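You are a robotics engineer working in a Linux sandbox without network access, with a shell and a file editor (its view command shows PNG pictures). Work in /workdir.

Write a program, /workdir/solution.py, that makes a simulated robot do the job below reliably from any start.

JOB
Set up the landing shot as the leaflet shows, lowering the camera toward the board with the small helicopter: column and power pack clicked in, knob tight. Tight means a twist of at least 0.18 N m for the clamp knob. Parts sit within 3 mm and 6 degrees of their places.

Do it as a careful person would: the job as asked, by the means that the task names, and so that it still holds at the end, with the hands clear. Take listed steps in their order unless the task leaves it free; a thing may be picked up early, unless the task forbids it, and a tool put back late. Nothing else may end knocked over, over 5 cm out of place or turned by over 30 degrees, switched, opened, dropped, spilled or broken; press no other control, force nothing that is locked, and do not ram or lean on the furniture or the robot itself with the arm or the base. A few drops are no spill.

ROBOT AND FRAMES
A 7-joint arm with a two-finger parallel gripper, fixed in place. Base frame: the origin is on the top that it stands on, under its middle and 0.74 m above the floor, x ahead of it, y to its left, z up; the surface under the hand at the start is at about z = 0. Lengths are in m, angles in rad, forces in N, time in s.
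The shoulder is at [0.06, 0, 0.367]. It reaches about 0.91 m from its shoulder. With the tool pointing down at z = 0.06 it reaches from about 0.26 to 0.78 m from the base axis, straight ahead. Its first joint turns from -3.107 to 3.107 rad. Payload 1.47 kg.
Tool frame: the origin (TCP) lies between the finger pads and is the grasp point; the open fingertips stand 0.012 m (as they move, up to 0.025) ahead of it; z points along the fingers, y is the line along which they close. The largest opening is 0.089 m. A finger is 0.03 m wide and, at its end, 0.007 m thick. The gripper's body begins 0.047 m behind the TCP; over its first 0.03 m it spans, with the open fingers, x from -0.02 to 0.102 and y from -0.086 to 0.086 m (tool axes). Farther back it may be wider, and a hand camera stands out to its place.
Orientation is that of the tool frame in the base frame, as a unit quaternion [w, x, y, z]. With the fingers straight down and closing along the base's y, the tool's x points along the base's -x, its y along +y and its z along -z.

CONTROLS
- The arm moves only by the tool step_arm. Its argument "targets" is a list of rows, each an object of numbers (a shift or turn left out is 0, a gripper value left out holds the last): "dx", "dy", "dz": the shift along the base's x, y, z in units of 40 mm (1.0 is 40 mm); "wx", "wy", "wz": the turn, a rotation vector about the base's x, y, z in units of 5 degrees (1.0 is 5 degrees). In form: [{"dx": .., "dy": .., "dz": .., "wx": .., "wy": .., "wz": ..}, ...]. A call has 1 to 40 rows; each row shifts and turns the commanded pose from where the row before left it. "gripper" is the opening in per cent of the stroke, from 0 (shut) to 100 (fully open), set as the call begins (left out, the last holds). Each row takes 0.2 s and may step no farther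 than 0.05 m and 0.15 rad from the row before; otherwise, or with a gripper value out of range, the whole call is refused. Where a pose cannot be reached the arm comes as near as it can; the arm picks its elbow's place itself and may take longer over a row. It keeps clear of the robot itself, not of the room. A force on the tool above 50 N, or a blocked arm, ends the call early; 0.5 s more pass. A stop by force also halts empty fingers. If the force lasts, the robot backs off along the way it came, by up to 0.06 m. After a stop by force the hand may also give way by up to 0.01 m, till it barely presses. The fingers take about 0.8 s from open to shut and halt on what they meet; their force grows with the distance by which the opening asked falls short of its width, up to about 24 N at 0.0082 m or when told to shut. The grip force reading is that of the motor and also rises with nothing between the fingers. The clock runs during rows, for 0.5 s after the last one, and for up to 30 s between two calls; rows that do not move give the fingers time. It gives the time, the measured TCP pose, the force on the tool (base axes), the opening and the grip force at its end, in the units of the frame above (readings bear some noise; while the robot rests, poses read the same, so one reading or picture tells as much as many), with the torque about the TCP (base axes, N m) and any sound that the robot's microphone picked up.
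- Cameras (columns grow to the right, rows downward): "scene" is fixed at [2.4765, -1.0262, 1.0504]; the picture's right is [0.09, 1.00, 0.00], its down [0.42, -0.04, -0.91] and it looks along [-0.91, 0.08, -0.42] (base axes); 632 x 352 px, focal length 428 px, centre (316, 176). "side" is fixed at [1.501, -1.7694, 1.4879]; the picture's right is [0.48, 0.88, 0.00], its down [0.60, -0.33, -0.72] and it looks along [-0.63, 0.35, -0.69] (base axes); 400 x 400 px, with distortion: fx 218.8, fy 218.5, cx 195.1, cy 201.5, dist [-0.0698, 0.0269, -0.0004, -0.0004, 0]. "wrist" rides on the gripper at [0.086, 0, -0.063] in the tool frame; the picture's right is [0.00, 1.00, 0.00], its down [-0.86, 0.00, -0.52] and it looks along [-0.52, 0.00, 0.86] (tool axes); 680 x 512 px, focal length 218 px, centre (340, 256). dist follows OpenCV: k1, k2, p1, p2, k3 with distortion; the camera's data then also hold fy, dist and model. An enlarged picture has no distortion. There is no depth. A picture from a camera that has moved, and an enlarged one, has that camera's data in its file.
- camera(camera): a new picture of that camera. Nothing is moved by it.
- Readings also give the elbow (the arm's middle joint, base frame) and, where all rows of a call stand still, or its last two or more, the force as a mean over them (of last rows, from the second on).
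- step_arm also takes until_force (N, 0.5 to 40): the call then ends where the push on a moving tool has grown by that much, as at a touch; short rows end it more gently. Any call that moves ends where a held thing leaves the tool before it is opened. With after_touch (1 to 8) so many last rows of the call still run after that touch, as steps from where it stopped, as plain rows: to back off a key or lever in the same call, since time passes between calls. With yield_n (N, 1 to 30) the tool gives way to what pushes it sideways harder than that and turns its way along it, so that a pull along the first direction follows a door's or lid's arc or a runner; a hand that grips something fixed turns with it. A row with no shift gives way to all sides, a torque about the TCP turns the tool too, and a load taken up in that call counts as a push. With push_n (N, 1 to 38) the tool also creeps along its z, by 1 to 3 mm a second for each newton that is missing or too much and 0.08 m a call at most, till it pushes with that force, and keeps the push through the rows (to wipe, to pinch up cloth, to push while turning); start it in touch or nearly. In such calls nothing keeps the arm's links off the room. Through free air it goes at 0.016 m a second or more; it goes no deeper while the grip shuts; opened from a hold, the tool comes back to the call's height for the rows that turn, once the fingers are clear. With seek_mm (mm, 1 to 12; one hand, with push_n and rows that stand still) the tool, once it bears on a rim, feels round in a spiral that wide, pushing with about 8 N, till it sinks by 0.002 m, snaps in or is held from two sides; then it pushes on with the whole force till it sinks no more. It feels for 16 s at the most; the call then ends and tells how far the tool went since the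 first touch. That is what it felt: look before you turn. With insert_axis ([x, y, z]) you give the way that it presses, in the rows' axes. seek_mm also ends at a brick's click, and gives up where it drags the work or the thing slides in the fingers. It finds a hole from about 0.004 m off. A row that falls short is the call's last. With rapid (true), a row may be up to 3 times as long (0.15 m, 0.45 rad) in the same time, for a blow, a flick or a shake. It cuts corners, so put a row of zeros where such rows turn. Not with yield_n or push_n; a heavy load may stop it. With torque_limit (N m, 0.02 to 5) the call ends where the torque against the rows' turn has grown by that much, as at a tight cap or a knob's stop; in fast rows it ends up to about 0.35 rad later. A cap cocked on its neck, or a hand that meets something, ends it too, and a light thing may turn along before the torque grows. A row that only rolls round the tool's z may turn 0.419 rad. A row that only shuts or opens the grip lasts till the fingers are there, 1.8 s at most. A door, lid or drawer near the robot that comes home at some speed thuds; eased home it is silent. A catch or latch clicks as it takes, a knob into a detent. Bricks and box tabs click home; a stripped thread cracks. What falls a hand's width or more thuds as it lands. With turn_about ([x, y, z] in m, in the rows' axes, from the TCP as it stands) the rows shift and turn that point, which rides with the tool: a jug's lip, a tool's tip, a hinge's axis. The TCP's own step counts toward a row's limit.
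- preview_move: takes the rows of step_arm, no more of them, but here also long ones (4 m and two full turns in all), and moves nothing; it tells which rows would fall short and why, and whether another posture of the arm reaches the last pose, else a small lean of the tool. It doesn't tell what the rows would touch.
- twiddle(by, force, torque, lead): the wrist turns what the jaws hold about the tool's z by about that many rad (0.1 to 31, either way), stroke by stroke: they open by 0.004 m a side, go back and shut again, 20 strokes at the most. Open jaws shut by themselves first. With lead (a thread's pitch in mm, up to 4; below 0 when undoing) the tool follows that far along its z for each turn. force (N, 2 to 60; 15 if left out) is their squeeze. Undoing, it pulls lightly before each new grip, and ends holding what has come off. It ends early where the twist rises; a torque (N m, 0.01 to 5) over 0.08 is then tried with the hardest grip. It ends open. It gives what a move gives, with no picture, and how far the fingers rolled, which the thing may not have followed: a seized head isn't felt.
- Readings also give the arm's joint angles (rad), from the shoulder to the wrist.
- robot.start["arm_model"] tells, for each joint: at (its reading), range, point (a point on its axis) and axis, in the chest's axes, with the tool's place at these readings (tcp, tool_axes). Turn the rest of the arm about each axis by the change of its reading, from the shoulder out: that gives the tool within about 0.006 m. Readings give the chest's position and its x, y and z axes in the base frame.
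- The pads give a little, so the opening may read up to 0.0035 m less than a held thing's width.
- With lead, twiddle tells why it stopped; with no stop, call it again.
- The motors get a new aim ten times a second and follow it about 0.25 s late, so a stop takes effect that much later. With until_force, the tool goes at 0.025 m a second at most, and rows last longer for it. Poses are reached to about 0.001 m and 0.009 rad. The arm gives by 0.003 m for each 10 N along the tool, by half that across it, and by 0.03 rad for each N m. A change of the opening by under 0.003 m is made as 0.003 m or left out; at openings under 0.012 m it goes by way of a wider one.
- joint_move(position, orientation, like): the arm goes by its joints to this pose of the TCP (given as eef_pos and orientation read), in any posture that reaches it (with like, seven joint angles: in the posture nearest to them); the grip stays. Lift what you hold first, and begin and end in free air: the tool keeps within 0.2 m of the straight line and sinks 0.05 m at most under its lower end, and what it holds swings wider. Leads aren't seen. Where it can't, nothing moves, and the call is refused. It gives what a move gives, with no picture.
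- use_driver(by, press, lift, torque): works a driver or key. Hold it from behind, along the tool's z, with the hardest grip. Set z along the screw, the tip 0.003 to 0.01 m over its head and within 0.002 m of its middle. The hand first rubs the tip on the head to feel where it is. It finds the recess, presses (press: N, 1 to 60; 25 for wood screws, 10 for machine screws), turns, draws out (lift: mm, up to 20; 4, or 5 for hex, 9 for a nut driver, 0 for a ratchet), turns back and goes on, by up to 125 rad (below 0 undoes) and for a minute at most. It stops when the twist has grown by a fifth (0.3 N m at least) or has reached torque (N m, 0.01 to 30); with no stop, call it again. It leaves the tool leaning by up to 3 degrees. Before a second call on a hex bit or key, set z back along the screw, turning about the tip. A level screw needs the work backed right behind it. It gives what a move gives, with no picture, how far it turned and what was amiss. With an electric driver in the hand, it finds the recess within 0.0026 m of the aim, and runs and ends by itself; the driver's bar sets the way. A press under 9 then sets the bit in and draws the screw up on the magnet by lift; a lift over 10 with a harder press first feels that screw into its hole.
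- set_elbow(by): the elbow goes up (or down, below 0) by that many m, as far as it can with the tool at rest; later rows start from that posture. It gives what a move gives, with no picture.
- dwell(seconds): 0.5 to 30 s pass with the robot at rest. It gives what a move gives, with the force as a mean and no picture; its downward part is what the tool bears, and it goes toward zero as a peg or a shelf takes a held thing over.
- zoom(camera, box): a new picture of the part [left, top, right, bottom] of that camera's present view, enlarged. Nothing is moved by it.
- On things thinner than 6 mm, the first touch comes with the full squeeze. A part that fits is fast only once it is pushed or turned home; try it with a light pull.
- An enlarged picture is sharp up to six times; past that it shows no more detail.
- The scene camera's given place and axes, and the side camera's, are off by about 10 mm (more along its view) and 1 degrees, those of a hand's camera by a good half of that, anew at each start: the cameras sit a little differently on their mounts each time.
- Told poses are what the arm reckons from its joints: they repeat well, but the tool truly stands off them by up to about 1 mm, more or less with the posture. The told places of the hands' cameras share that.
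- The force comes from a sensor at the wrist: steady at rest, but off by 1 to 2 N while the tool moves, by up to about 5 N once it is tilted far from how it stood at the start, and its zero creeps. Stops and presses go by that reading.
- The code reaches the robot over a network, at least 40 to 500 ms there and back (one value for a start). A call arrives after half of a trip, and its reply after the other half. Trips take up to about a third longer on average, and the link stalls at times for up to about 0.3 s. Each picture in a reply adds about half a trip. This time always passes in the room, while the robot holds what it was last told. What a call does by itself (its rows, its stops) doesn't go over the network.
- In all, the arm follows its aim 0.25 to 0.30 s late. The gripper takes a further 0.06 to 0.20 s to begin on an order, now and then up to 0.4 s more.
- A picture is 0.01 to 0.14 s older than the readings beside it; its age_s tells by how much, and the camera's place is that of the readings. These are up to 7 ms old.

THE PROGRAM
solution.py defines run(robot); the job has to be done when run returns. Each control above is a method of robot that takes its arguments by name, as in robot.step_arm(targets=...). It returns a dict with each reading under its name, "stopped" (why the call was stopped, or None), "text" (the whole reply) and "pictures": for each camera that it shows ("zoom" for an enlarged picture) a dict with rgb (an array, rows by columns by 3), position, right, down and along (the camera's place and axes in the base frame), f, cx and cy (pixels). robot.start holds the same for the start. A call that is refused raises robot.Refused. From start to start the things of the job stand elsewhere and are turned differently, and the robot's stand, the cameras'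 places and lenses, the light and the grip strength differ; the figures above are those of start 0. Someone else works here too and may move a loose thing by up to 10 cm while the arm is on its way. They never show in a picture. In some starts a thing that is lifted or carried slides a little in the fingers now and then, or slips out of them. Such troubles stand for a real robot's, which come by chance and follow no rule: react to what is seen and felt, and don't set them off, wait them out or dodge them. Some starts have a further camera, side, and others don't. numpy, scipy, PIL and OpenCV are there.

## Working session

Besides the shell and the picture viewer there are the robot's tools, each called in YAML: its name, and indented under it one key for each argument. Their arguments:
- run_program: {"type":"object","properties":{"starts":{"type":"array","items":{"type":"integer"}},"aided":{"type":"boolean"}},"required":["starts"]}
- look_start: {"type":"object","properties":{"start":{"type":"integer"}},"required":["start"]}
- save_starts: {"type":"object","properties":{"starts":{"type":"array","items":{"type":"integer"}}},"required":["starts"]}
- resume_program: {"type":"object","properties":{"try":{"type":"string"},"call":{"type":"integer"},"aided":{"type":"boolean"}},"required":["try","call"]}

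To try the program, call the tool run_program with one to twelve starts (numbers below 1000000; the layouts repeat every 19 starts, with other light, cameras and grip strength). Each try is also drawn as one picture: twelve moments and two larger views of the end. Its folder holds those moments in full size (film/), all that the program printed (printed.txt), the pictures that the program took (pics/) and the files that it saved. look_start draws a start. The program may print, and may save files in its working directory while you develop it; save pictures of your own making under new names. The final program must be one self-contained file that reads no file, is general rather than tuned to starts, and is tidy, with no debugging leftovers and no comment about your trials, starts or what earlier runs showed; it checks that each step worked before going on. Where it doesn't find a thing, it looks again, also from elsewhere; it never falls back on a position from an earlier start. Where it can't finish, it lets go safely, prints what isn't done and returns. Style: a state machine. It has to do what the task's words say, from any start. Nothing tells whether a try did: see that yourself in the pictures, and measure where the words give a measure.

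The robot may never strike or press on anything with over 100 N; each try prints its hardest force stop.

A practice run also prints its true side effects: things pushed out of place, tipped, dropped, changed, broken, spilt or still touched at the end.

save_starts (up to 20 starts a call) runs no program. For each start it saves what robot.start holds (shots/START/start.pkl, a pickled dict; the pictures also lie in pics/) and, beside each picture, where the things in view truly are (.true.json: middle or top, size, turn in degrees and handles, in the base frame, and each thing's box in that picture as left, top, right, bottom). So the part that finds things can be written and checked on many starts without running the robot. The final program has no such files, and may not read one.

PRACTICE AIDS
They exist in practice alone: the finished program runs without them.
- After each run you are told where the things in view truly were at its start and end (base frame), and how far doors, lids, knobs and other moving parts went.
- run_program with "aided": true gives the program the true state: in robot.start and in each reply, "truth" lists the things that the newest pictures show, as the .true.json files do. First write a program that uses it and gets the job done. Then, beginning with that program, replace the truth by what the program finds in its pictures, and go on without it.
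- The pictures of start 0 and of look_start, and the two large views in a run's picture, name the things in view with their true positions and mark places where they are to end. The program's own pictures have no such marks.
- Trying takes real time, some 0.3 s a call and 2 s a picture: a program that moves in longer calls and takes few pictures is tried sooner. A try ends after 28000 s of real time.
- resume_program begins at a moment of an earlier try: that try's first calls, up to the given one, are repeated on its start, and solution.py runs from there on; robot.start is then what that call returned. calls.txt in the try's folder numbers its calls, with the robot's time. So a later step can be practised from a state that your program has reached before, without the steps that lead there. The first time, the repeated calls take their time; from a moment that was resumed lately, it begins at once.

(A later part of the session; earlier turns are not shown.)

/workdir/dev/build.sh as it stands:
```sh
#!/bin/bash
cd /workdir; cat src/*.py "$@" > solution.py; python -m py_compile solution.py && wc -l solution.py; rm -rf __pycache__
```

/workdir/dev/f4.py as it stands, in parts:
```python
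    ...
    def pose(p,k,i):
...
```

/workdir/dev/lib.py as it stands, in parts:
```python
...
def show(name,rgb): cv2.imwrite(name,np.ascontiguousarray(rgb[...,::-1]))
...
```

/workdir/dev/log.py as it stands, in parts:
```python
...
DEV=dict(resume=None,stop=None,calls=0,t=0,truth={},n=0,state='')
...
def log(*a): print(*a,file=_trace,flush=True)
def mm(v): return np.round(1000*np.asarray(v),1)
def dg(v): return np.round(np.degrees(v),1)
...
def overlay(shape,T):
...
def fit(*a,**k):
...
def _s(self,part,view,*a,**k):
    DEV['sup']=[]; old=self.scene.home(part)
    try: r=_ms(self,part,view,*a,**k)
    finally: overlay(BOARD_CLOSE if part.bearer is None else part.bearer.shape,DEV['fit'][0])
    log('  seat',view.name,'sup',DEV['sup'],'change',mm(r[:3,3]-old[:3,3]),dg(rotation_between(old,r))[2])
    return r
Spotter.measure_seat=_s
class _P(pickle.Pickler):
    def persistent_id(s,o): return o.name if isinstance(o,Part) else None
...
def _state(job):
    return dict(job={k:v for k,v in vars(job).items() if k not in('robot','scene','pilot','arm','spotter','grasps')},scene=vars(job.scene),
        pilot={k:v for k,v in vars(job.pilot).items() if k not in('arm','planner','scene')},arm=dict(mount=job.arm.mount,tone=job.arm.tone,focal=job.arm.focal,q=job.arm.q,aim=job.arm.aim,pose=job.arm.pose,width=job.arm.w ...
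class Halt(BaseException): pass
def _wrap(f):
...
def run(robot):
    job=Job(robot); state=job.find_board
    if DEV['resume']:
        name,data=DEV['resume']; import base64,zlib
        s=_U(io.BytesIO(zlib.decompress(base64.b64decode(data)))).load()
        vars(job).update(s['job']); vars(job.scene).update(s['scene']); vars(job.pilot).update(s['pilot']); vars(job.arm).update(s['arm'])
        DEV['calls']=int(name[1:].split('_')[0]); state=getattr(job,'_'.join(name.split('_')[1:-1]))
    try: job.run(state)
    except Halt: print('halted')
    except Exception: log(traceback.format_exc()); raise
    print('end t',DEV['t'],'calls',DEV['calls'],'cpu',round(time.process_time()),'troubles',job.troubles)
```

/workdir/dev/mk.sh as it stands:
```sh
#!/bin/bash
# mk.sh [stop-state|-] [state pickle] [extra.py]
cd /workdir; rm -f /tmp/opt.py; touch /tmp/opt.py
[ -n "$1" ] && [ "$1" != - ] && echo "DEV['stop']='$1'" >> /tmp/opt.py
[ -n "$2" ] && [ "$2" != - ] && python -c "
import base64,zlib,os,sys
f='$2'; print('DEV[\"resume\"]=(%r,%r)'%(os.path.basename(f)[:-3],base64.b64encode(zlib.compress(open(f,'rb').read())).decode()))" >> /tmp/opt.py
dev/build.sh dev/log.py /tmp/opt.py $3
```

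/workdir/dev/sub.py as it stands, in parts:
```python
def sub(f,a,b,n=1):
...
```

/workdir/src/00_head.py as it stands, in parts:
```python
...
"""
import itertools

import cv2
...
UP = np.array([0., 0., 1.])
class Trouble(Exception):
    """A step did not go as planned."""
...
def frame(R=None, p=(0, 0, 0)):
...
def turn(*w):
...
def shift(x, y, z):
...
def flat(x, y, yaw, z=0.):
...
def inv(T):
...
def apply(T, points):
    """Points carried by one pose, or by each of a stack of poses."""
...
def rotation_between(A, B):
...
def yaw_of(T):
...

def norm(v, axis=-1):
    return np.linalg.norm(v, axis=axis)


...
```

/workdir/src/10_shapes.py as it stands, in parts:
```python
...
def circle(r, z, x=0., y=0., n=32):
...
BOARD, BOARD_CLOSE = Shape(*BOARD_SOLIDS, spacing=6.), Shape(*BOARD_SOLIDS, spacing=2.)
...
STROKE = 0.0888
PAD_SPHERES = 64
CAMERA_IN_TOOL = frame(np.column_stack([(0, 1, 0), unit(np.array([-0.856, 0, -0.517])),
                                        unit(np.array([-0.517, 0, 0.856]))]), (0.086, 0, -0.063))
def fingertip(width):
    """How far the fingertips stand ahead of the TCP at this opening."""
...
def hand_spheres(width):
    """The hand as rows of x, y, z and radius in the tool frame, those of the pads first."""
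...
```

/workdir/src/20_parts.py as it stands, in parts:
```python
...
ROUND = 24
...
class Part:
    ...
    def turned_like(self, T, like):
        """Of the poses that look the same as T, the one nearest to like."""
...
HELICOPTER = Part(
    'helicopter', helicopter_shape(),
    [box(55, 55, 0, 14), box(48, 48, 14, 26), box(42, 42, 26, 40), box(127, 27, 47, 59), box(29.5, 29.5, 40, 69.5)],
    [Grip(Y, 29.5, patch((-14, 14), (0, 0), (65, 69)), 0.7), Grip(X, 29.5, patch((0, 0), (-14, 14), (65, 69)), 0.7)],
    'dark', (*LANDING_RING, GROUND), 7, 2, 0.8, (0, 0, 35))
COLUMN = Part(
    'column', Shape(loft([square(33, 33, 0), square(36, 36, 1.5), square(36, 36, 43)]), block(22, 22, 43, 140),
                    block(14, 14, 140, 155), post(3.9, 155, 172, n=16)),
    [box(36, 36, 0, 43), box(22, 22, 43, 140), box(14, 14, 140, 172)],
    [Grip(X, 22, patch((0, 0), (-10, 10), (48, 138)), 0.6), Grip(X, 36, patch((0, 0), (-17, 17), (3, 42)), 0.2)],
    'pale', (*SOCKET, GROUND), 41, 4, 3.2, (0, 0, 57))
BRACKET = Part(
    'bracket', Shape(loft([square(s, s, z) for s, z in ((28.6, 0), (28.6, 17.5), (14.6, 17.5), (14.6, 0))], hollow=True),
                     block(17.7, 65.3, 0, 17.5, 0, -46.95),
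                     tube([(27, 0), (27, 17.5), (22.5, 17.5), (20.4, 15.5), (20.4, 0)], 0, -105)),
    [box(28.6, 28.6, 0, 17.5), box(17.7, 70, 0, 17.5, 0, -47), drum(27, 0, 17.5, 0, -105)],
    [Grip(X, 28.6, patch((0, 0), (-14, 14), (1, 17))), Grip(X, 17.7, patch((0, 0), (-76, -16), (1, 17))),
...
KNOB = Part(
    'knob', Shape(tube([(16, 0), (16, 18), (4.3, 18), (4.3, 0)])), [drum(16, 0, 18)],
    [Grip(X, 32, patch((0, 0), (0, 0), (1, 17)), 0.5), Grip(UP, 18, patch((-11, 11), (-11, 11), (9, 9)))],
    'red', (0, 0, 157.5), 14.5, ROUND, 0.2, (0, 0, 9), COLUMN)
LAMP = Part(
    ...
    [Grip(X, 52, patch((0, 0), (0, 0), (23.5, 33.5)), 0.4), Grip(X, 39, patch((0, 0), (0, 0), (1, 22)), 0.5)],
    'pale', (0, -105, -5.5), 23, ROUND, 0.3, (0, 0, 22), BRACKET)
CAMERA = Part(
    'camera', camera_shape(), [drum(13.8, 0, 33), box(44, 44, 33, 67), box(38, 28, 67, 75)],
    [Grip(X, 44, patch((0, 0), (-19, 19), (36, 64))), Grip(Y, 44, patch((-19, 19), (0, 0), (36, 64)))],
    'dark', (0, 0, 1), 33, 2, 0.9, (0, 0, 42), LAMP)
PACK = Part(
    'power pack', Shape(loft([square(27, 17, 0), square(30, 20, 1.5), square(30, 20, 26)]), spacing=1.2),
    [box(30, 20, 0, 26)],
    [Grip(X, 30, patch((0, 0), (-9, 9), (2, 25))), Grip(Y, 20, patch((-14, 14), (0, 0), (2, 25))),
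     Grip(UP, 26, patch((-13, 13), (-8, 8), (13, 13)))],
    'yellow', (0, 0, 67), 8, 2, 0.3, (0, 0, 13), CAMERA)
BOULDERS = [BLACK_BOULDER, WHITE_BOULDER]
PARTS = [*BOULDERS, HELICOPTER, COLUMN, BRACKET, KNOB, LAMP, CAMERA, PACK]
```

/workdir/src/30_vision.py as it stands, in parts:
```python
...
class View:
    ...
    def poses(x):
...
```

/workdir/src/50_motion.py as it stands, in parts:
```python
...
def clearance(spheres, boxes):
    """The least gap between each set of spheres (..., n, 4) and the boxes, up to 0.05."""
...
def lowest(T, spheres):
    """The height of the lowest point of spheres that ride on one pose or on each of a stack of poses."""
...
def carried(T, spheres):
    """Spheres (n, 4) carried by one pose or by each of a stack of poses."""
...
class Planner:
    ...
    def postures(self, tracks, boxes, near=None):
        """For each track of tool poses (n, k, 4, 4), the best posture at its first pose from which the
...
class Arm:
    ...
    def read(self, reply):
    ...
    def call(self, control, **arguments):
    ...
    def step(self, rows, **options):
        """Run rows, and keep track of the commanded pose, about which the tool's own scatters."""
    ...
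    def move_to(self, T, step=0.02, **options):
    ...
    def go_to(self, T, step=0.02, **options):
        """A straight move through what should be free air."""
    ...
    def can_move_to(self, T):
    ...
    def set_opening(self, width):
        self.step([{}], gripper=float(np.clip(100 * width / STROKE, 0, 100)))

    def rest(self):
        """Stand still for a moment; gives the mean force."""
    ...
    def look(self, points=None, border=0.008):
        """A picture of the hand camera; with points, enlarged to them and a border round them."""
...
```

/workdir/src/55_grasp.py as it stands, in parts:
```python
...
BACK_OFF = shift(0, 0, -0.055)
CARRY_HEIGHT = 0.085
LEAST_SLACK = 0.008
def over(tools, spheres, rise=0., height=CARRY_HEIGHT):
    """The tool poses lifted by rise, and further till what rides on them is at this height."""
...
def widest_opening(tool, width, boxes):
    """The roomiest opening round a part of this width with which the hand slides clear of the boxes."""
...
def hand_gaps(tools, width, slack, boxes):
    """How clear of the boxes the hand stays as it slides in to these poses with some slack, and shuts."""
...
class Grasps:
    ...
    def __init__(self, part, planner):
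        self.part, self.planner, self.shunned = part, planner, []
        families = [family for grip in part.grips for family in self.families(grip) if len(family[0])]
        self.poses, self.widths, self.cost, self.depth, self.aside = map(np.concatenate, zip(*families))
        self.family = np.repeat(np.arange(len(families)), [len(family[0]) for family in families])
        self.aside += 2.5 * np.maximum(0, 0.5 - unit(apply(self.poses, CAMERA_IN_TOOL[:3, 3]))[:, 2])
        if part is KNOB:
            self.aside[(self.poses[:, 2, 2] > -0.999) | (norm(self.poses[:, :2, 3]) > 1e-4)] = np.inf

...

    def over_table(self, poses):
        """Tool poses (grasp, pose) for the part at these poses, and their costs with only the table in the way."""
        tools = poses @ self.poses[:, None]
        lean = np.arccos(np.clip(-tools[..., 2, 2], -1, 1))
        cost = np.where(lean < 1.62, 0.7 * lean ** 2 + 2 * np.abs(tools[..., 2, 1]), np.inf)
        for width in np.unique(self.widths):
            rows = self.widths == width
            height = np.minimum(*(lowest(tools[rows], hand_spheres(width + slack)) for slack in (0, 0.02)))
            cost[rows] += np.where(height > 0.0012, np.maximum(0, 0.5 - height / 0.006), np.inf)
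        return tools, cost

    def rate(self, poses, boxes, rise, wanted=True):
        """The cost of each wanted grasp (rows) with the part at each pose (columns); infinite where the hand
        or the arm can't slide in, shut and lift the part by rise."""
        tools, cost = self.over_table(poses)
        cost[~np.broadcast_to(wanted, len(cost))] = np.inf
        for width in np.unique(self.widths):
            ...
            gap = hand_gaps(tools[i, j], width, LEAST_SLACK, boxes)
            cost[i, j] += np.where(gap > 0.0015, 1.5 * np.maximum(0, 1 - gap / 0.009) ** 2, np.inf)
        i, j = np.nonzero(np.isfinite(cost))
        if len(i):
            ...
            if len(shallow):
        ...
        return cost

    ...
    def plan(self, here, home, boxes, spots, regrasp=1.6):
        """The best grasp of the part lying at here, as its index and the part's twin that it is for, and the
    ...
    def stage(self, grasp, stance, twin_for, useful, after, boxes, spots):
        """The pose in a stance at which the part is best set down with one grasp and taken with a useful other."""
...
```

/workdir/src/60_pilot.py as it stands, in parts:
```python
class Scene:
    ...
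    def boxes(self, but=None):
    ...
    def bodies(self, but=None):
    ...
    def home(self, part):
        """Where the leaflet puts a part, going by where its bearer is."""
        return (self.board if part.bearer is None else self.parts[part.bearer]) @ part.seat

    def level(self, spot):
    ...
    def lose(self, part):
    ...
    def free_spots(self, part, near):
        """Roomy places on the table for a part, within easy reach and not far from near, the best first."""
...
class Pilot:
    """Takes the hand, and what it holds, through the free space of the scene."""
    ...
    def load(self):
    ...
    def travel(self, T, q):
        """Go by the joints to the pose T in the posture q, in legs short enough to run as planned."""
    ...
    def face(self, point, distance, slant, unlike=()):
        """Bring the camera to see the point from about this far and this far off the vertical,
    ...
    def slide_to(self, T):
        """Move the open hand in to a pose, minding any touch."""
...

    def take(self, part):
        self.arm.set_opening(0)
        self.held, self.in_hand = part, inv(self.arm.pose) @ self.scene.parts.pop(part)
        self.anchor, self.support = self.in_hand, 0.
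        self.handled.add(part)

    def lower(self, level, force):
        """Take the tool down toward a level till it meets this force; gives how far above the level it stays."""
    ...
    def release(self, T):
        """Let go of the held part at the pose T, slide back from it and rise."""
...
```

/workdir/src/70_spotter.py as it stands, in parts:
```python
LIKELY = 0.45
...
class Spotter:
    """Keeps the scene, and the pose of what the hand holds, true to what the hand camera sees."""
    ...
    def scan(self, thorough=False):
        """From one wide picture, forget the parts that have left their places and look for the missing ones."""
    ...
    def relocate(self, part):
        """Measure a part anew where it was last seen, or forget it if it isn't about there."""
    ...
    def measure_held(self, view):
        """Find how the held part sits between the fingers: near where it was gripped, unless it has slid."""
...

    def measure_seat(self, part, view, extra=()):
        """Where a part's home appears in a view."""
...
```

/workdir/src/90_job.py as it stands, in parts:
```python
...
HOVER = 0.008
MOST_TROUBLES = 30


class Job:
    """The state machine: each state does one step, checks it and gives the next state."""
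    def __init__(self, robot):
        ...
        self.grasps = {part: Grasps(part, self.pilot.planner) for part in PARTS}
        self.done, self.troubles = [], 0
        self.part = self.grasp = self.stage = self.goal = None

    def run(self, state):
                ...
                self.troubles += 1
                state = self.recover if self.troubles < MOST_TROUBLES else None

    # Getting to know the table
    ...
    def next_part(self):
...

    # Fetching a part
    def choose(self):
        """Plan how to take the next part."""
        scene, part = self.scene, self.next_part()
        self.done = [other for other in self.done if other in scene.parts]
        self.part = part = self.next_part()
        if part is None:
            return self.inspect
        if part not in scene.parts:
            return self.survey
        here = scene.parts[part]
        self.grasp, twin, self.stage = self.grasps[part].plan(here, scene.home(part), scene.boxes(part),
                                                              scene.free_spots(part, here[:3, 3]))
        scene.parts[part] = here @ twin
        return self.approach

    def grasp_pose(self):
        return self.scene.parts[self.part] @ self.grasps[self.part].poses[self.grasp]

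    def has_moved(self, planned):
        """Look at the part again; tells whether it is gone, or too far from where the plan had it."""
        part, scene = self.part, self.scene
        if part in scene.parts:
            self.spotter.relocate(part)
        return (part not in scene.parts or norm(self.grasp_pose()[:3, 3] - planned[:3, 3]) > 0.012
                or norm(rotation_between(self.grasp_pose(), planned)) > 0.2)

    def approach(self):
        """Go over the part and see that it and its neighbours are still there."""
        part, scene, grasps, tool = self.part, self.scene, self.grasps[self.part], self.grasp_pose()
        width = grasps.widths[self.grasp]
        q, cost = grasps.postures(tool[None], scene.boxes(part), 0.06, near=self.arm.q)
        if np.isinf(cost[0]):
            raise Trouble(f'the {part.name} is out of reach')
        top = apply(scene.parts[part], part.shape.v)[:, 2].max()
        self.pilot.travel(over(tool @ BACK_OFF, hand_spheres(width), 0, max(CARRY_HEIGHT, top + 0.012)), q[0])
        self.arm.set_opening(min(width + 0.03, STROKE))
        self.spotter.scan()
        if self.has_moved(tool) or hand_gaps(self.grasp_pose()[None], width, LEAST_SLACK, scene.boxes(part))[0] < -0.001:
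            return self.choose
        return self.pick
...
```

resume_program:
  try: "017_start1"
  call: 172
  aided: true

```text
start 1: the program ran to its end; ended at 386 s after 21 calls; force stops 0; side effects: none; picture: runs/020_start1/film.png
truly, at the start (base frame, m): black boulder middle [0.238, 0.651, 0.015], turned -82.0 degrees; white boulder middle [0.068, 0.678, 0.015], turned -50.0 degrees; small helicopter middle [0.314, 0.625, 0.035], turned 100.0 degrees; camera bracket middle [0.365, 0.145, 0.009], turned -6.0 degrees; ring lamp middle [0.271, 0.205, 0.017], turned -102.0 degrees; descent camera middle [0.089, 0.302, 0.038], turned -51.0 degrees; column middle [0.098, 0.536, 0.015], turned 54.0 degrees; power pack middle [0.477, 0.21, 0.01], turned -63.0 degrees; camera rig leaflet middle [0.542, 0.511, 0.133], turned -97.0 degrees
truly, at the end (base frame, m): black boulder middle [0.25, 0.517, 0.033], turned -93.0 degrees; white boulder middle [0.306, 0.341, 0.033], turned -89.0 degrees; small helicopter middle [0.265, 0.43, 0.053], turned 90.0 degrees; camera bracket middle [0.37, 0.371, 0.164], turned 0.0 degrees; ring lamp middle [0.271, 0.205, 0.017], turned -102.0 degrees; descent camera middle [0.089, 0.302, 0.038], turned -51.0 degrees; column middle [0.37, 0.43, 0.104], turned -90.0 degrees; clamp knob middle [0.37, 0.43, 0.188], turned 169.0 degrees; power pack middle [0.477, 0.21, 0.01], turned -63.0 degrees; camera rig leaflet middle [0.542, 0.511, 0.133], turned -97.0 degrees
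end t 385.9 calls 192 cpu 5 troubles 0
```

```bash
cd /workdir && cut -c1-420 runs/020*/trace.txt
```

```text
== carry_knob t 0 call 172 cpu 4
  held v001_carry_knob sup 0.84 0.86 2 change [-0.3 -0.1 -0. ] [ 0.5 -0.5 -0. ] err [-0.7 -0.4  0.4] 69.2
   REFUSED it found no way there; nothing moved {'position': [0.5383614503482256, 0.2084190750416514, 0.25282334164402265], 'orientation': [-0.04598486590690002, 0.8984087535481435, -0.0930989020033247, 0.4267079775459685], 'like': [0.9104212476912096, 0.06694040917542399, -0.47842783913618914, 2.374573939389613, -1.9446651937523507, 0.3314234269208828, 2.479978153160602]} from [0.908, 0.03, -0.757, 2.758, -3.082, -0
   #174 swing [407.6 147.6 158.1] [0.83, 0.04, -0.55, 2.57, -2.51, -0.02, 2.49] off 0.08
   #175 swing [538.2 208.6 252.6] [0.91, 0.07, -0.48, 2.37, -1.94, 0.33, 2.48] off 0.0
   #176 swing [539.  250.7 353.2] [1.03, 0.11, -0.32, 1.99, -0.79, 1.02, 2.44] off 0.12
   #177 swing [369.7 429.2 250.7] [0.93, 0.27, 0.01, 1.93, 0.0, 0.94, 2.51] off 0.01
== align_knob t 263.6 call 177 cpu 4
  held v002_align_knob sup 0.78 0.82 13 change [ 0.   0.1 -0.4] [-0.3 -0.   0. ] err [-0.4  2.  -0.4] 70.1
  seat v002_align_knob sup [0.52] change [0.4 1.7 0.1] 0.3
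   #179 step_arm 3 [  0.4   1.4 -21.6]  -> [369.6 430.3 229.4] F [ 0.3  0.5 -0.3] T [-60.  40.   0.] w 31.6 
  held v003_align_knob sup 0.83 0.84 2 change [ 0.  -0.1  0. ] [-0.  0. -0.] err [-0.4  1.3  0.3] 70.1
  seat v003_align_knob sup [0.55] change [0.4 0.  0. ] 0.4
   #181 step_arm 1 [ 0.1 -1.6 -0. ]  -> [370.3 429.1 229.5] F [ 0.4  0.6 -0.4] T [-80.  40. -10.] w 31.6 
== seat_knob t 266.4 call 181 cpu 4
   #182 step_arm 14 [  0.    0.  -27.5] {'until_force': 5} -> [369.8 430.  219. ] F [-0.5  2.5 -1. ] T [ 60.  30. -10.] w 31.1 stopped in row 8: touch
  left 12.1
== tighten_knob t 268.6 call 182 cpu 4
   #183 step_arm 3 [0 0 0]  -> [370.  429.9 220. ] F [ 0.1  3.  -0.5] T [ 20.   0. -10.] w 31.1 
   #185 twiddle 0 [0 0 0] {'by': 6, 'force': 15, 'torque': 0.25, 'lead': 1.25} -> [369.6 430.4 218.8] F [0.1 0.5 0. ] T [-40.  30. -10.] w 47.3 fingers rolled: 6.004 | strokes: 3
{'name': 'clamp knob', 'centre': [0.37, 0.43, 0.191], 'size': [0.032, 0.032, 0.018], 'yaw': 121.0, 'tilt': 0, 'foot_top_z': [0.182, 0.2]} [0.37, 0.371, 0.164] 298.3
   #187 twiddle 0 [0 0 0] {'by': 6, 'force': 15, 'torque': 0.25, 'lead': 1.25} -> [369.7 430.  217.9] F [ 0.   0.5 -0. ] T [-40.   0.   0.] w 47.3 fingers rolled: 6.004 | strokes: 3
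{'name': 'clamp knob', 'centre': [0.37, 0.43, 0.19], 'size': [0.032, 0.032, 0.018], 'yaw': 138.0, 'tilt': 0, 'foot_top_z': [0.181, 0.199]} [0.37, 0.371, 0.164] 327.6
   #189 twiddle 0 [0 0 0] {'by': 6, 'force': 15, 'torque': 0.25, 'lead': 1.25} -> [369.8 430.1 216.3] F [ 0.1  0.3 -0.1] T [-10.  60. -10.] w 47.3 fingers rolled: 6.004 | strokes: 3
{'name': 'clamp knob', 'centre': [0.37, 0.43, 0.189], 'size': [0.032, 0.032, 0.018], 'yaw': 154.0, 'tilt': 0, 'foot_top_z': [0.18, 0.198]} [0.37, 0.371, 0.164] 357.2
   #191 twiddle 0 [0 0 0] {'by': 6, 'force': 15, 'torque': 0.25, 'lead': 1.25} -> [370.  429.7 214.7] F [0.3 0.5 0.1] T [-50.  50.   0.] w 47.3 fingers rolled: 6.004 | strokes: 3
{'name': 'clamp knob', 'centre': [0.37, 0.43, 0.188], 'size': [0.032, 0.032, 0.018], 'yaw': 169.0, 'tilt': 0, 'foot_top_z': [0.179, 0.197]} [0.37, 0.371, 0.164] 385.9
time_s: 385.9
eef_pos: [0.37, 0.4297, 0.2147]
orientation: [-0.016, 0.975, -0.223, 0.003]
contact_force: [0.4, 0.4, 0.3]
mean force: [0.35, 0.47, 0.14]
ft_torque: [-0.05, 0.05, 0.0]
width: 0.0473
finger_force: 0.0
joint angles: [0.754, 0.316, 0.202, 1.993, -0.077, 0.81, 1.447]
elbow: [0.1549, 0.1029, 0.63]
chest position: [0.0003, 0.0, 0.3671]
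chest axes: [[1.0, 0.0, 0.0], [0.0, 1.0, 0.0], [0.0, 0.0, 1.0]]
fingers rolled: 6.004
strokes: 3
```

```bash
cd /workdir && cat > /tmp/x.py <<'E'
def tighten(job):
    arm=job.arm
    for k in range(8):
        r=arm.call('twiddle',by=4,force=15,torque=0.3,lead=1.25); arm.read(r)
        arm.look(apply(job.goal,KNOB.shape.v),0.02); log(DEV['truth'][KNOB]['centre'],DEV['truth'][KNOB]['yaw'],DEV['truth'][BRACKET],DEV['t'])
        if r['fingers rolled']<3.5: break
    log(arm.text, [k for k in r])
    job.pilot.release(job.goal); arm.look()
Job.tighten=_wrap(tighten)
E
cp runs/020_start1/s182_tighten_knob.pk /tmp/s192_tighten_knob.pk; dev/mk.sh - /tmp/s192_tighten_knob.pk /tmp/x.py
```

```text
1774 solution.py
```

resume_program:
  try: "020_start1"
  call: 192
  aided: true

```text
start 1: the program ran to its end; ended at 471 s after 11 calls; force stops 0; side effects: none; picture: runs/021_start1/film.png
truly, at the start (base frame, m): black boulder middle [0.238, 0.651, 0.015], turned -82.0 degrees; white boulder middle [0.068, 0.678, 0.015], turned -50.0 degrees; small helicopter middle [0.314, 0.625, 0.035], turned 100.0 degrees; camera bracket middle [0.365, 0.145, 0.009], turned -6.0 degrees; ring lamp middle [0.271, 0.205, 0.017], turned -102.0 degrees; descent camera middle [0.089, 0.302, 0.038], turned -51.0 degrees; column middle [0.098, 0.536, 0.015], turned 54.0 degrees; power pack middle [0.477, 0.21, 0.01], turned -63.0 degrees; camera rig leaflet middle [0.542, 0.511, 0.133], turned -97.0 degrees
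truly, at the end (base frame, m): black boulder middle [0.25, 0.517, 0.033], turned -93.0 degrees; white boulder middle [0.306, 0.341, 0.033], turned -89.0 degrees; small helicopter middle [0.265, 0.43, 0.053], turned 90.0 degrees; camera bracket middle [0.37, 0.372, 0.167], turned 0.0 degrees; ring lamp middle [0.271, 0.205, 0.017], turned -102.0 degrees; descent camera middle [0.089, 0.302, 0.038], turned -51.0 degrees; column middle [0.37, 0.43, 0.104], turned -90.0 degrees; clamp knob middle [0.37, 0.43, 0.185], turned 93.0 degrees; power pack middle [0.477, 0.21, 0.01], turned -63.0 degrees; camera rig leaflet middle [0.542, 0.511, 0.133], turned -97.0 degrees
end t 471.3 calls 203 cpu 4 troubles 0
```

```bash
cd /workdir && cut -c1-420 runs/021*/trace.txt | grep -v -E "^(chest|elbow|joint|orient)"
```

```text
== tighten_knob t 0 call 192 cpu 4
   #193 twiddle 0 [0 0 0] {'by': 4, 'force': 15, 'torque': 0.3, 'lead': 1.25} -> [369.2 430.5 210.5] F [ 0.3  0.4 -0.2] T [-40.  30. -10.] w 47.3 fingers rolled: 3.997 | strokes: 2
[0.37, 0.43, 0.187] -58.0 {'name': 'camera bracket', 'centre': [0.37, 0.371, 0.164], 'size': [0.054, 0.146, 0.018], 'yaw': 0.0, 'tilt': 3, 'foot_top_z': [0.151, 0.178]} 406.5
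   #195 twiddle 0 [0 0 0] {'by': 4, 'force': 15, 'torque': 0.3, 'lead': 1.25} -> [369.8 429.1 211.4] F [ 0.1  0.6 -0.3] T [-50.  40. -10.] w 47.3 fingers rolled: 3.997 | strokes: 3
[0.37, 0.43, 0.186] 74.0 {'name': 'camera bracket', 'centre': [0.37, 0.371, 0.165], 'size': [0.054, 0.146, 0.018], 'yaw': 0.0, 'tilt': 3, 'foot_top_z': [0.152, 0.177]} 433.4
   #197 twiddle 0 [0 0 0] {'by': 4, 'force': 15, 'torque': 0.3, 'lead': 1.25} -> [369.6 429.6 210.7] F [ 0.4  0.5 -0.1] T [-60.  80. -10.] w 47.3 fingers rolled: 3.997 | strokes: 3
[0.37, 0.43, 0.185] -155.0 {'name': 'camera bracket', 'centre': [0.37, 0.371, 0.166], 'size': [0.054, 0.146, 0.018], 'yaw': 0.0, 'tilt': 1, 'foot_top_z': [0.156, 0.176]} 452.4
   #199 twiddle 0 [0 0 0] {'by': 4, 'force': 15, 'torque': 0.3, 'lead': 1.25} -> [369.5 429.6 210.3] F [ 0.3  0.6 -0. ] T [-30.  30. -10.] w 47.3 fingers rolled: 1.379 | strokes: 3 | stopped: the twist at the wrist rose to the torque asked for
[0.37, 0.43, 0.185] 93.0 {'name': 'camera bracket', 'centre': [0.37, 0.372, 0.167], 'size': [0.054, 0.146, 0.018], 'yaw': 0.0, 'tilt': 0, 'foot_top_z': [0.158, 0.176]} 467.8
time_s: 467.8
eef_pos: [0.3695, 0.4296, 0.2103]
contact_force: [0.3, 0.2, -0.1]
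mean force: [0.33, 0.58, -0.04]
ft_torque: [-0.03, 0.03, -0.01]
width: 0.0473
finger_force: 0.1
fingers rolled: 1.379
strokes: 3
stopped: the twist at the wrist rose to the torque asked for ['stopped', 'text', 'time_s', 'eef_pos', 'orientation', 'contact_force', 'mean force', 'ft_torque', 'width', 'finger_force', 'joint angles', 'elbow', 'chest position', 'chest axes', 'fingers rolled', 'strokes', 'truth', 'pictures']
   #201 step_arm 1 [0 0 0] {'gripper': 79.73} -> [369.5 429.6 210.2] F [ 0.3  0.5 -0. ] T [-60.  40. -10.] w 71.1 
   #202 step_arm 7 [-0.9 -2.4 54.9]  -> [368.5 427.4 265.1] F [ 0.4  0.4 -0.1] T [-40.  50. -20.] w 71.1 
```

```bash
cd /workdir && python - <<'E'
exec(open('/workdir/dev/sub.py').read())
s=open('src/20_parts.py').read()
s=s.replace("'red', (0, 0, 157.5), 14.5, ROUND, 0.2, (0, 0, 9), COLUMN)","'red', (0, 0, 18), 14, ROUND, 0.4, (0, 0, 9), BRACKET)")
s=s.replace("17.5","18").replace("(20.4, 15.5)","(20.4, 16)").replace("(0, -105, -5.5)","(0, -105, -5)").replace("8.7)","9)")
open('src/20_parts.py','w').write(s)
sub('55_grasp.py',"        self.part, self.planner, self.shunned = part, planner, []\n","        self.part, self.planner, self.shunned, self.margin = part, planner, [], 0.0015\n")
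sub('55_grasp.py',"height > 0.0012,","height > 0.8 * self.margin,")
sub('55_grasp.py',"np.where(gap > 0.0015, 1.5","np.where(gap > self.margin, 1.5")
sub('55_grasp.py','''    def over_table(self, poses):''','''    def only(self, pose, width):
        """The one grasp that the hand has."""
        hold = copy.copy(self)
        hold.poses, hold.widths, hold.margin, hold.shunned = pose[None], np.array([width]), 0., []
        hold.cost, hold.depth, hold.aside, hold.family = np.zeros((4, 1), int)
        return hold

    def over_table(self, poses):''')
sub('00_head.py',"import itertools\n","import collections\nimport copy\nimport itertools\n")
sub('60_pilot.py','''        return (self.board if part.bearer is None else self.parts[part.bearer]) @ part.seat
''','''        return levelled((self.board if part.bearer is None else self.parts[part.bearer]) @ part.seat)
''')
sub('00_head.py','''def norm(v''','''def levelled(T):
    return flat(*T[:2, 3], yaw_of(T), T[2, 3])


def norm(v''')
s=open('src/70_spotter.py').read()
a=s.index("    def measure_seat")
s=s[:a]+'''    def measure_seat(self, part, view, held=()):
        """Where a part's home appears in a view, or None if its bearer doesn't show."""
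        scene, bearer, home = self.scene, part.bearer, self.scene.home(part)
        shape, T = (BOARD_CLOSE, scene.board) if bearer is None else (bearer.shape, scene.parts[bearer])
        others = [body for body in scene.bodies(bearer) if body[0] is not BOARD] + list(held)
        tilt, yaw = {BRACKET: (0.01, 0.02), CAMERA: (0.01, 0.03), COLUMN: (0.002, 0.01)}.get(bearer, (0.002, 0.003))
        sigma = np.array([0.002, 0.002, 0.0005, tilt, tilt, yaw])
        seen, support = fit(shape, T, [view], sigma, 0.004, others, shift(*home[:3, 3] + part.depth * UP))
        return levelled(seen @ part.seat) if support > 0.4 else None

    def measure_placed(self, parts, point, distance, sides):
        """Look at placed parts from several sides and enter where they are, forgetting those that don't show."""
        scene, tried, views = self.scene, [], {part: [] for part in parts}
        for _ in range(sides):
            self.pilot.face(point, distance, 0.65, tried)
            tried.append(self.arm.pose)
            for part in parts:
                view = self.arm.look(apply(scene.parts[part], part.shape.v), 0.022)
                seat = self.measure_seat(part, view)
                if seat is not None:
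                    view.pose = shift(*(scene.home(part) - seat)[:3, 3]) @ view.pose
                views[part].append(view)
        for part in parts:
            old, sigma = scene.parts[part], np.array([0.004, 0.004, 0.002, 0.03, 0.03, 0.15])
            T, support = fit(part.shape, old, views[part], sigma, 0.006, scene.bodies(part), blur=part.blur)
            scene.parts[part] = part.turned_like(T, scene.home(part))
            if support < LIKELY:
                scene.lose(part)
'''
open('src/70_spotter.py','w').write(s)
s=open('src/90_job.py').read()
a=s.index("    # Fetching a part")
s=s[:a]+'''    # Fetching a part
    def choose(self):
        """Plan how to take the next part."""
        scene = self.scene
        self.done = [part for part in self.done if part in scene.parts]
        self.part = part = self.next_part()
        if part is None:
            return self.inspect
        if part not in scene.parts:
            return self.survey
        self.tries[part] += 1
        if self.tries[part] > MOST_TRIES:
            return self.give_up
        here = scene.parts[part]
        self.grasp, twin, self.stage = self.grasps[part].plan(here, scene.home(part), scene.boxes(part),
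                                                              scene.free_spots(part, here[:3, 3]))
        scene.parts[part], self.width = here @ twin, self.grasps[part].widths[self.grasp]
        return self.approach

    def grasp_pose(self):
        return self.scene.parts[self.part] @ self.grasps[self.part].poses[self.grasp]

    def has_moved(self, planned):
        """Look at the part again; tells whether it is gone, or too far from where the plan had it."""
        part, scene = self.part, self.scene
        if part in scene.parts:
            self.spotter.relocate(part)
        return (part not in scene.parts or norm(self.grasp_pose()[:3, 3] - planned[:3, 3]) > 0.012
                or norm(rotation_between(self.grasp_pose(), planned)) > 0.2
                or hand_gaps(self.grasp_pose()[None], self.width, LEAST_SLACK, scene.boxes(part))[0] < -0.001)

    def approach(self):
        """Go over the part and see that it and its neighbours are still there."""
        part, scene, tool = self.part, self.scene, self.grasp_pose()
        q, cost = self.grasps[part].postures(tool[None], scene.boxes(part), 0.06, near=self.arm.q)
        if np.isinf(cost[0]):
            raise Trouble(f'the {part.name} is out of reach')
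        height = max(CARRY_HEIGHT, apply(scene.parts[part], part.shape.v)[:, 2].max() + 0.012)
        self.arm.set_opening(self.width + 0.022)
        self.pilot.travel(over(tool @ BACK_OFF, self.pilot.load(), 0, height), q[0])
        self.spotter.scan()
        return self.choose if self.has_moved(tool) else self.pick

    def pick(self):
        """Slide in round the part, grip it and lift it."""
        arm, pilot, part, tool = self.arm, self.pilot, self.part, self.grasp_pose()
        arm.set_opening(widest_opening(tool, self.width, self.scene.boxes(part)))
        arm.go_to(tool @ BACK_OFF)
        if self.has_moved(tool):
            pilot.rise()
            return self.choose
        tool = self.grasp_pose()
        if not arm.can_move_to(tool):
            raise Trouble(f'the {part.name} is out of reach')
        arm.go_to(tool @ BACK_OFF)
        pilot.slide_to(tool)
        pilot.take(part, self.width)
        pilot.rise(0.03)
        self.attempts = 0
        return self.carry

    # Putting it in its place
    def carry(self):
        """Bring the part over its home, or over a place on the table where it can be taken anew."""
        pilot, part, scene = self.pilot, self.part, self.scene
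        self.spotter.measure_held(self.look_at_held())
        hold, self.attempts = self.grasps[part].only(inv(pilot.in_hand), self.width), self.attempts + 1
        for at_home, goals in self.destinations():
            rise = (part.depth if at_home else 0.03) + 0.03
            cost = hold.rate(goals, scene.boxes(), rise)[0]
            if not at_home:
                cost[clearance(carried(goals, part.spheres), scene.boxes()) < 0.008] = np.inf
            if np.isfinite(cost).any():
                goals = goals[cost < cost.min() + 0.3]
                q, cost = hold.postures(goals @ hold.poses[0], scene.boxes(), rise, -1, self.arm.q)
                if np.isfinite(cost).any():
                    self.goal = goals[cost.argmin()]
                    pilot.travel(over(self.goal @ hold.poses[0], pilot.load(), rise), q[cost.argmin()])
                    return self.align if at_home else self.set_down
        raise Trouble(f'there is no place for the {part.name} as it is held')

    def destinations(self):
        """Sets of poses for the held part, the most wanted first, and whether they are its home."""
        part, scene = self.part, self.scene
        if self.stage is not None:
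            yield False, self.stage[None]
        elif self.attempts <= MOST_ATTEMPTS:
            yield True, scene.home(part) @ part.twins
        spots = scene.free_spots(part, self.arm.pose[:3, 3] * (1, 1, 0))
        for gap, stance in itertools.product((0, 0.004, 0.008), part.stances if spots else ()):
            yield False, np.array([flat(*spot[:2], yaw, gap) @ stance @ twin for spot in spots
                                   for yaw in np.arange(12) * np.pi / 6 for twin in part.twins])

    def look_at_held(self, *more):
        return self.arm.look(np.vstack([apply(self.arm.pose @ self.pilot.in_hand, self.part.shape.v), *more]))

    def set_down(self):
        """Stand the part on the table."""
        pilot = self.pilot
        self.spotter.measure_held(self.look_at_held())
        tool = self.goal @ inv(pilot.in_hand)
        self.arm.go_to(shift(0, 0, 0.03) @ tool)
        if pilot.lower(tool[2, 3], 3) > 0.005:
            self.stage = None
            raise Trouble(f'something is under the {self.part.name}')
        pilot.release(shift(0, 0, -apply(self.goal, self.part.shape.v)[:, 2].min()) @ self.goal)
        return self.choose

    def align(self):
        """Hover over the seat, and line the part up with it by pictures that show both."""
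        arm, pilot, part = self.arm, self.pilot, self.part
        for _ in range(4):
            view = self.look_at_held(apply(self.goal, circle(0.03, part.depth, n=8)))
            self.spotter.measure_held(view)
            seat = self.spotter.measure_seat(part, view, [(part.shape, arm.pose @ pilot.in_hand)])
            self.goal = self.goal if seat is None else part.turned_like(seat, self.goal)
            tool = self.goal @ inv(pilot.in_hand)
            if hand_gaps(tool[None], self.width, LEAST_SLACK, self.scene.boxes())[0] < -0.001:
                raise Trouble(f'the {part.name} has slid in the fingers')
            tool[2, 3] += part.depth + HOVER
            near = norm(tool[:3, 3] - arm.aim[:3, 3]) < 0.002 and norm(rotation_between(tool, arm.aim)) < 0.03
            arm.go_to(tool, 0.008)
            if near:
                return self.seat
        raise Trouble(f'the {part.name} does not hold still')

    def seat(self):
        """Feel the part down into its seat, and round for the hole if it bears on the rim."""
        arm, pilot, part = self.arm, self.pilot, self.part
        level = (self.goal @ inv(pilot.in_hand))[2, 3] + THREAD * (part is KNOB)
        self.clicks = arm.clicks
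        left = pilot.lower(level, 3 if part in SCENERY else 5)
        if left > SEATED and part not in SCENERY:
            arm.step([{}] * 3, push_n=8, seek_mm=3, insert_axis=[0, 0, -1])
            left = arm.pose[2, 3] - level
        if left > SEATED + 0.002 * (part in SCENERY) or not pilot.is_holding():
            raise Trouble(f'the {part.name} does not go down')
        return self.tighten if part is KNOB else self.release

    def tighten(self):
        """Screw the knob down till it is tight."""
        arm = self.arm
        for _ in range(5):
            arm.read(arm.call('twiddle', by=20, force=15, torque=KNOB_TORQUE, lead=1.25))
            if arm.stopped:
                break
        tight = 'rose to the torque' in str(arm.stopped)
        self.pilot.release(self.goal)
        if not tight:
            raise Trouble('the knob does not get tight')
        return self.check

    def release(self):
        self.pilot.release(self.goal)
        return self.press if self.part in (COLUMN, PACK) and self.arm.clicks == self.clicks else self.check

    def press(self):
        """Press the part home with the shut fingertips till it snaps in."""
        arm, pilot, part, scene = self.arm, self.pilot, self.part, self.scene
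        top = apply(self.goal, (0, 0, part.shape.v[:, 2].max() + fingertip(0)))
        tools = np.array([frame(self.goal[:3, :3] @ turn(0, 0, yaw) @ turn(0, np.pi, 0), top)
                          for yaw in np.arange(8) * np.pi / 4])
        q, cost = self.grasps[part].postures(tools, scene.boxes(), 0, near=arm.q)
        gap = clearance(carried(tools, hand_spheres(0)[PAD_SPHERES:]), scene.boxes(part))
        cost += np.where(gap > 0.004, 2 * np.maximum(0, 1 - gap / 0.03), np.inf)
        if np.isinf(cost.min()):
            raise Trouble(f'the top of the {part.name} is out of reach')
        tool = tools[cost.argmin()]
        pilot.travel(tool @ BACK_OFF, q[cost.argmin()])
        arm.set_opening(0)
        arm.go_to(shift(0, 0, 0.012) @ tool)
        if abs(pilot.lower(tool[2, 3], 4)) < 0.006:
            for force in PUSHES:
                if arm.clicks == self.clicks:
                    arm.step([{}] * 8, push_n=force)
        arm.go_to(tool @ BACK_OFF, 0.008)
        if arm.clicks == self.clicks:
            raise Trouble(f'the {part.name} did not snap in')
        return self.check

    # Checking
    def is_home(self, part, share):
        """Whether a part was seen within this share of the tolerances from its home."""
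        if part not in self.scene.parts or part.bearer not in (None, *self.scene.parts):
            return False
        T, home = self.scene.parts[part], self.scene.home(part)
        return (norm(T[:3, 3] - home[:3, 3]) < share * SHIFT_TOLERANCE
                and norm(rotation_between(T, home)) < share * TURN_TOLERANCE)

    def check(self):
        """See that the part sits as it should; the loose ones have to be well within the tolerances."""
        part = self.part
        parts = [BRACKET, KNOB] if part is KNOB else [part]
        self.spotter.measure_placed(parts, apply(self.goal, part.shape.middle), 0.2, 2)
        if self.is_home(part, 0.6 if part in (*SCENERY, CAMERA) and self.tries[part] < 6 else 1):
            self.done.append(part)
        return self.choose

    def inspect(self):
        """With the hand clear, see that nothing has been disturbed."""
        self.spotter.measure_placed(PARTS, apply(self.scene.board, (0, -0.02, 0.1)), 0.32, 3)
        self.done = [part for part in PARTS if part not in SCENERY or self.is_home(part, 0.9)]
        return self.choose if len(self.done) < len(PARTS) else None

    # Trouble
    def recover(self):
        """Get clear of things, then go on with what the hand holds, or look again."""
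        arm, pilot, scene, part = self.arm, self.pilot, self.scene, self.part
        arm.rest()
        if scene.board is None or arm.mount is CAMERA_IN_TOOL:
            return self.find_board
        if pilot.is_holding():
            pilot.lift_out()
            return self.carry
        if pilot.held is not None:
            scene.lost_at[part], pilot.held = apply(arm.pose @ pilot.in_hand, part.balance), None
        elif part in scene.parts and self.grasp is not None:
            self.grasps[part].shunned.append(self.grasp_pose())
        pilot.back_out()
        return self.survey

    def give_up(self):
        """Lower what the hand holds till it rests, and leave it."""
        arm, pilot = self.arm, self.pilot
        if pilot.is_holding():
            pilot.lower(arm.aim[2, 3] - lowest(arm.aim, pilot.load()), 3)
            pilot.release(arm.pose @ pilot.in_hand)
        pilot.back_out()


def run(robot):
    job = Job(robot)
    job.run(job.find_board)
'''
s=s.replace('''MOST_TROUBLES = 30
''','''SEATED = 0.003
THREAD = 0.007
KNOB_TORQUE = 0.26
PUSHES = (8, 11, 14, 17, 20, 23, 26, 29, 32, 36)
SHIFT_TOLERANCE, TURN_TOLERANCE = 0.003, np.radians(6)
MOST_ATTEMPTS, MOST_TRIES, MOST_TROUBLES = 3, 12, 30
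''')
s=s.replace('''        self.done, self.troubles = [], 0
        self.part = self.grasp = self.stage = self.goal = None
''','''        self.done, self.tries, self.attempts, self.troubles, self.clicks = [], collections.Counter(), 0, 0, 0
        self.part = self.grasp = self.width = self.stage = self.goal = None
''')
s=s.replace('''                state = self.recover if self.troubles < MOST_TROUBLES else None
''','''                state = (None if state == self.give_up else
                         self.recover if self.troubles < MOST_TROUBLES else self.give_up)
        missing = [part.name for part in PARTS if part not in self.done]
        print('Not done: ' + ', '.join(missing) if missing else 'The landing shot is set up.')
''')
open('src/90_job.py','w').write(s)
sub('20_parts.py',"PARTS = [*BOULDERS, HELICOPTER,","SCENERY = [*BOULDERS, HELICOPTER]\nPARTS = [*SCENERY,")
sub('60_pilot.py','''    def take(self, part):
        self.arm.set_opening(0)
        self.held, self.in_hand = part, inv(self.arm.pose) @ self.scene.parts.pop(part)
        self.anchor, self.support = self.in_hand, 0.
        self.handled.add(part)
''','''    def take(self, part, width):
        """Shut the fingers on a part that should be this wide between them."""
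        self.arm.set_opening(0)
        self.handled.add(part)
        if abs(self.arm.width + 0.0005 - width) > 0.004:
            self.arm.set_opening(max(width, self.arm.width) + LEAST_SLACK)
            raise Trouble(f'the fingers missed the {part.name}')
        self.held, self.in_hand = part, inv(self.arm.pose) @ self.scene.parts.pop(part)
        self.anchor, self.support = self.in_hand, 0.

    def is_holding(self):
        return self.held is not None and self.arm.width > 0.008

    def lift_out(self):
        """Raise the held part clear of whatever is under it."""
        for _ in range(5):
            self.rise(0.012)
            if clearance(self.load() if self.held is None else carried(self.arm.pose, self.load()), self.scene.boxes()) > 0.01:
                break

    def back_out(self):
        """Draw the empty hand back if it is among things, and rise."""
        hand = carried(self.arm.pose, self.load())
        if min(clearance(hand, self.scene.boxes()), lowest(np.eye(4), hand) - 0.03) < 0.015:
            self.arm.move_to(self.arm.aim @ BACK_OFF, 0.008, until_force=15)
        self.rise()
''')
sub('60_pilot.py',"clearance(self.load() if self.held is None else carried(self.arm.pose, self.load()), self.scene.boxes())","clearance(carried(self.arm.pose, self.load()), self.scene.boxes())")
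sub('50_motion.py',"        self.step([{}], gripper=float(np.clip(100 * width / STROKE, 0, 100)))","        if width == 0 or abs(width - self.width) > 0.002:\n            self.step([{}], gripper=float(np.clip(100 * width / STROKE, 0, 100)))")
sub('/workdir/dev/log.py',"    log('  seat',view.name,'sup',DEV['sup'],'change',mm(r[:3,3]-old[:3,3]),dg(rotation_between(old,r))[2])","    log('  seat',view.name,'sup',DEV['sup'],'' if r is None else 'change %s %s'%(mm(r[:3,3]-old[:3,3]),dg(rotation_between(old,r))[2]))")
sub('/workdir/dev/log.py',"class _P(",'''_mp=Spotter.measure_placed
def _p(self,parts,*a,**k):
    DEV['sup']=[]; r=_mp(self,parts,*a,**k); sc=self.scene
    for p,s in zip(parts,DEV['sup'][-len(parts):]):
        t=DEV['truth'].get(p); T=sc.parts.get(p)
        if T is None or p.bearer not in (None,*sc.parts): log('  placed',p.name,s,'LOST'); continue
        h=sc.home(p)
        log('  placed',p.name,s,'off',mm(T[:3,3]-h[:3,3]),dg(rotation_between(h,T)),'' if not t else 'err %s %s tilt %s'%(mm(apply(T,p.shape.middle)-t['centre']),dg(yaw_of(flat(0,0,-np.radians(t['yaw']))@T)),t['tilt']))
    if T is not None: overlay(p.shape,T)
    return r
Spotter.measure_placed=_p
_lo=Pilot.lower
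def _lw(self,*a,**k):
    r=_lo(self,*a,**k); log('  left',mm(r)); return r
Pilot.lower=_lw
class _P(''')
sub('/workdir/dev/log.py',"DEV['sup']=[]; old=self.scene.home(part)","old=self.scene.home(part)")
sub('/workdir/dev/log.py',"log('  seat',view.name,'sup',DEV['sup'],","log('  seat',view.name,'sup',DEV['sup'][-1],")
sub('/workdir/dev/log.py',"vars(job.arm).update(s['arm'])","vars(job.arm).update({k:v for k,v in s['arm'].items() if k not in('q','pose','width','aim') or k=='aim' and norm(v[:3,3]-job.arm.pose[:3,3])<.002})")
sub('/workdir/dev/log.py',"q=job.arm.q,","clicks=job.arm.clicks,q=job.arm.q,")
E
cat > /tmp/x.py <<'E'
def tighten(job):
    job.scene.parts[KNOB]=job.goal=job.scene.home(KNOB); job.pilot.held=None
    return job.check
Job.tighten=_wrap(tighten)
E
cp runs/020_start1/s182_tighten_knob.pk /tmp/s203_tighten_knob.pk; dev/mk.sh - /tmp/s203_tighten_knob.pk /tmp/x.py
```

```text
1907 solution.py
```

resume_program:
  try: "021_start1"
  call: 203
  aided: true

```text
start 1: the program ran to its end; ended at 757 s after 204 calls; force stops 0; side effects: none; picture: runs/022_start1/film.png
truly, at the start (base frame, m): black boulder middle [0.238, 0.651, 0.015], turned -82.0 degrees; white boulder middle [0.068, 0.678, 0.015], turned -50.0 degrees; small helicopter middle [0.314, 0.625, 0.035], turned 100.0 degrees; camera bracket middle [0.365, 0.145, 0.009], turned -6.0 degrees; ring lamp middle [0.271, 0.205, 0.017], turned -102.0 degrees; descent camera middle [0.089, 0.302, 0.038], turned -51.0 degrees; column middle [0.098, 0.536, 0.015], turned 54.0 degrees; power pack middle [0.477, 0.21, 0.01], turned -63.0 degrees; camera rig leaflet middle [0.542, 0.511, 0.133], turned -97.0 degrees
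truly, at the end (base frame, m): black boulder middle [0.25, 0.517, 0.033], turned -93.0 degrees; white boulder middle [0.306, 0.341, 0.033], turned -89.0 degrees; small helicopter middle [0.265, 0.43, 0.053], turned 90.0 degrees; camera bracket middle [0.37, 0.372, 0.167], turned 0.0 degrees; ring lamp middle [0.37, 0.324, 0.171], turned -90.0 degrees; descent camera middle [0.37, 0.324, 0.194], turned -179.0 degrees; column middle [0.37, 0.43, 0.104], turned -90.0 degrees; clamp knob middle [0.37, 0.43, 0.185], turned 93.0 degrees; power pack middle [0.37, 0.324, 0.235], turned -179.0 degrees; camera rig leaflet middle [0.542, 0.511, 0.133], turned -97.0 degrees
The landing shot is set up.
end t 755.0 calls 407 cpu 29 troubles 0
```

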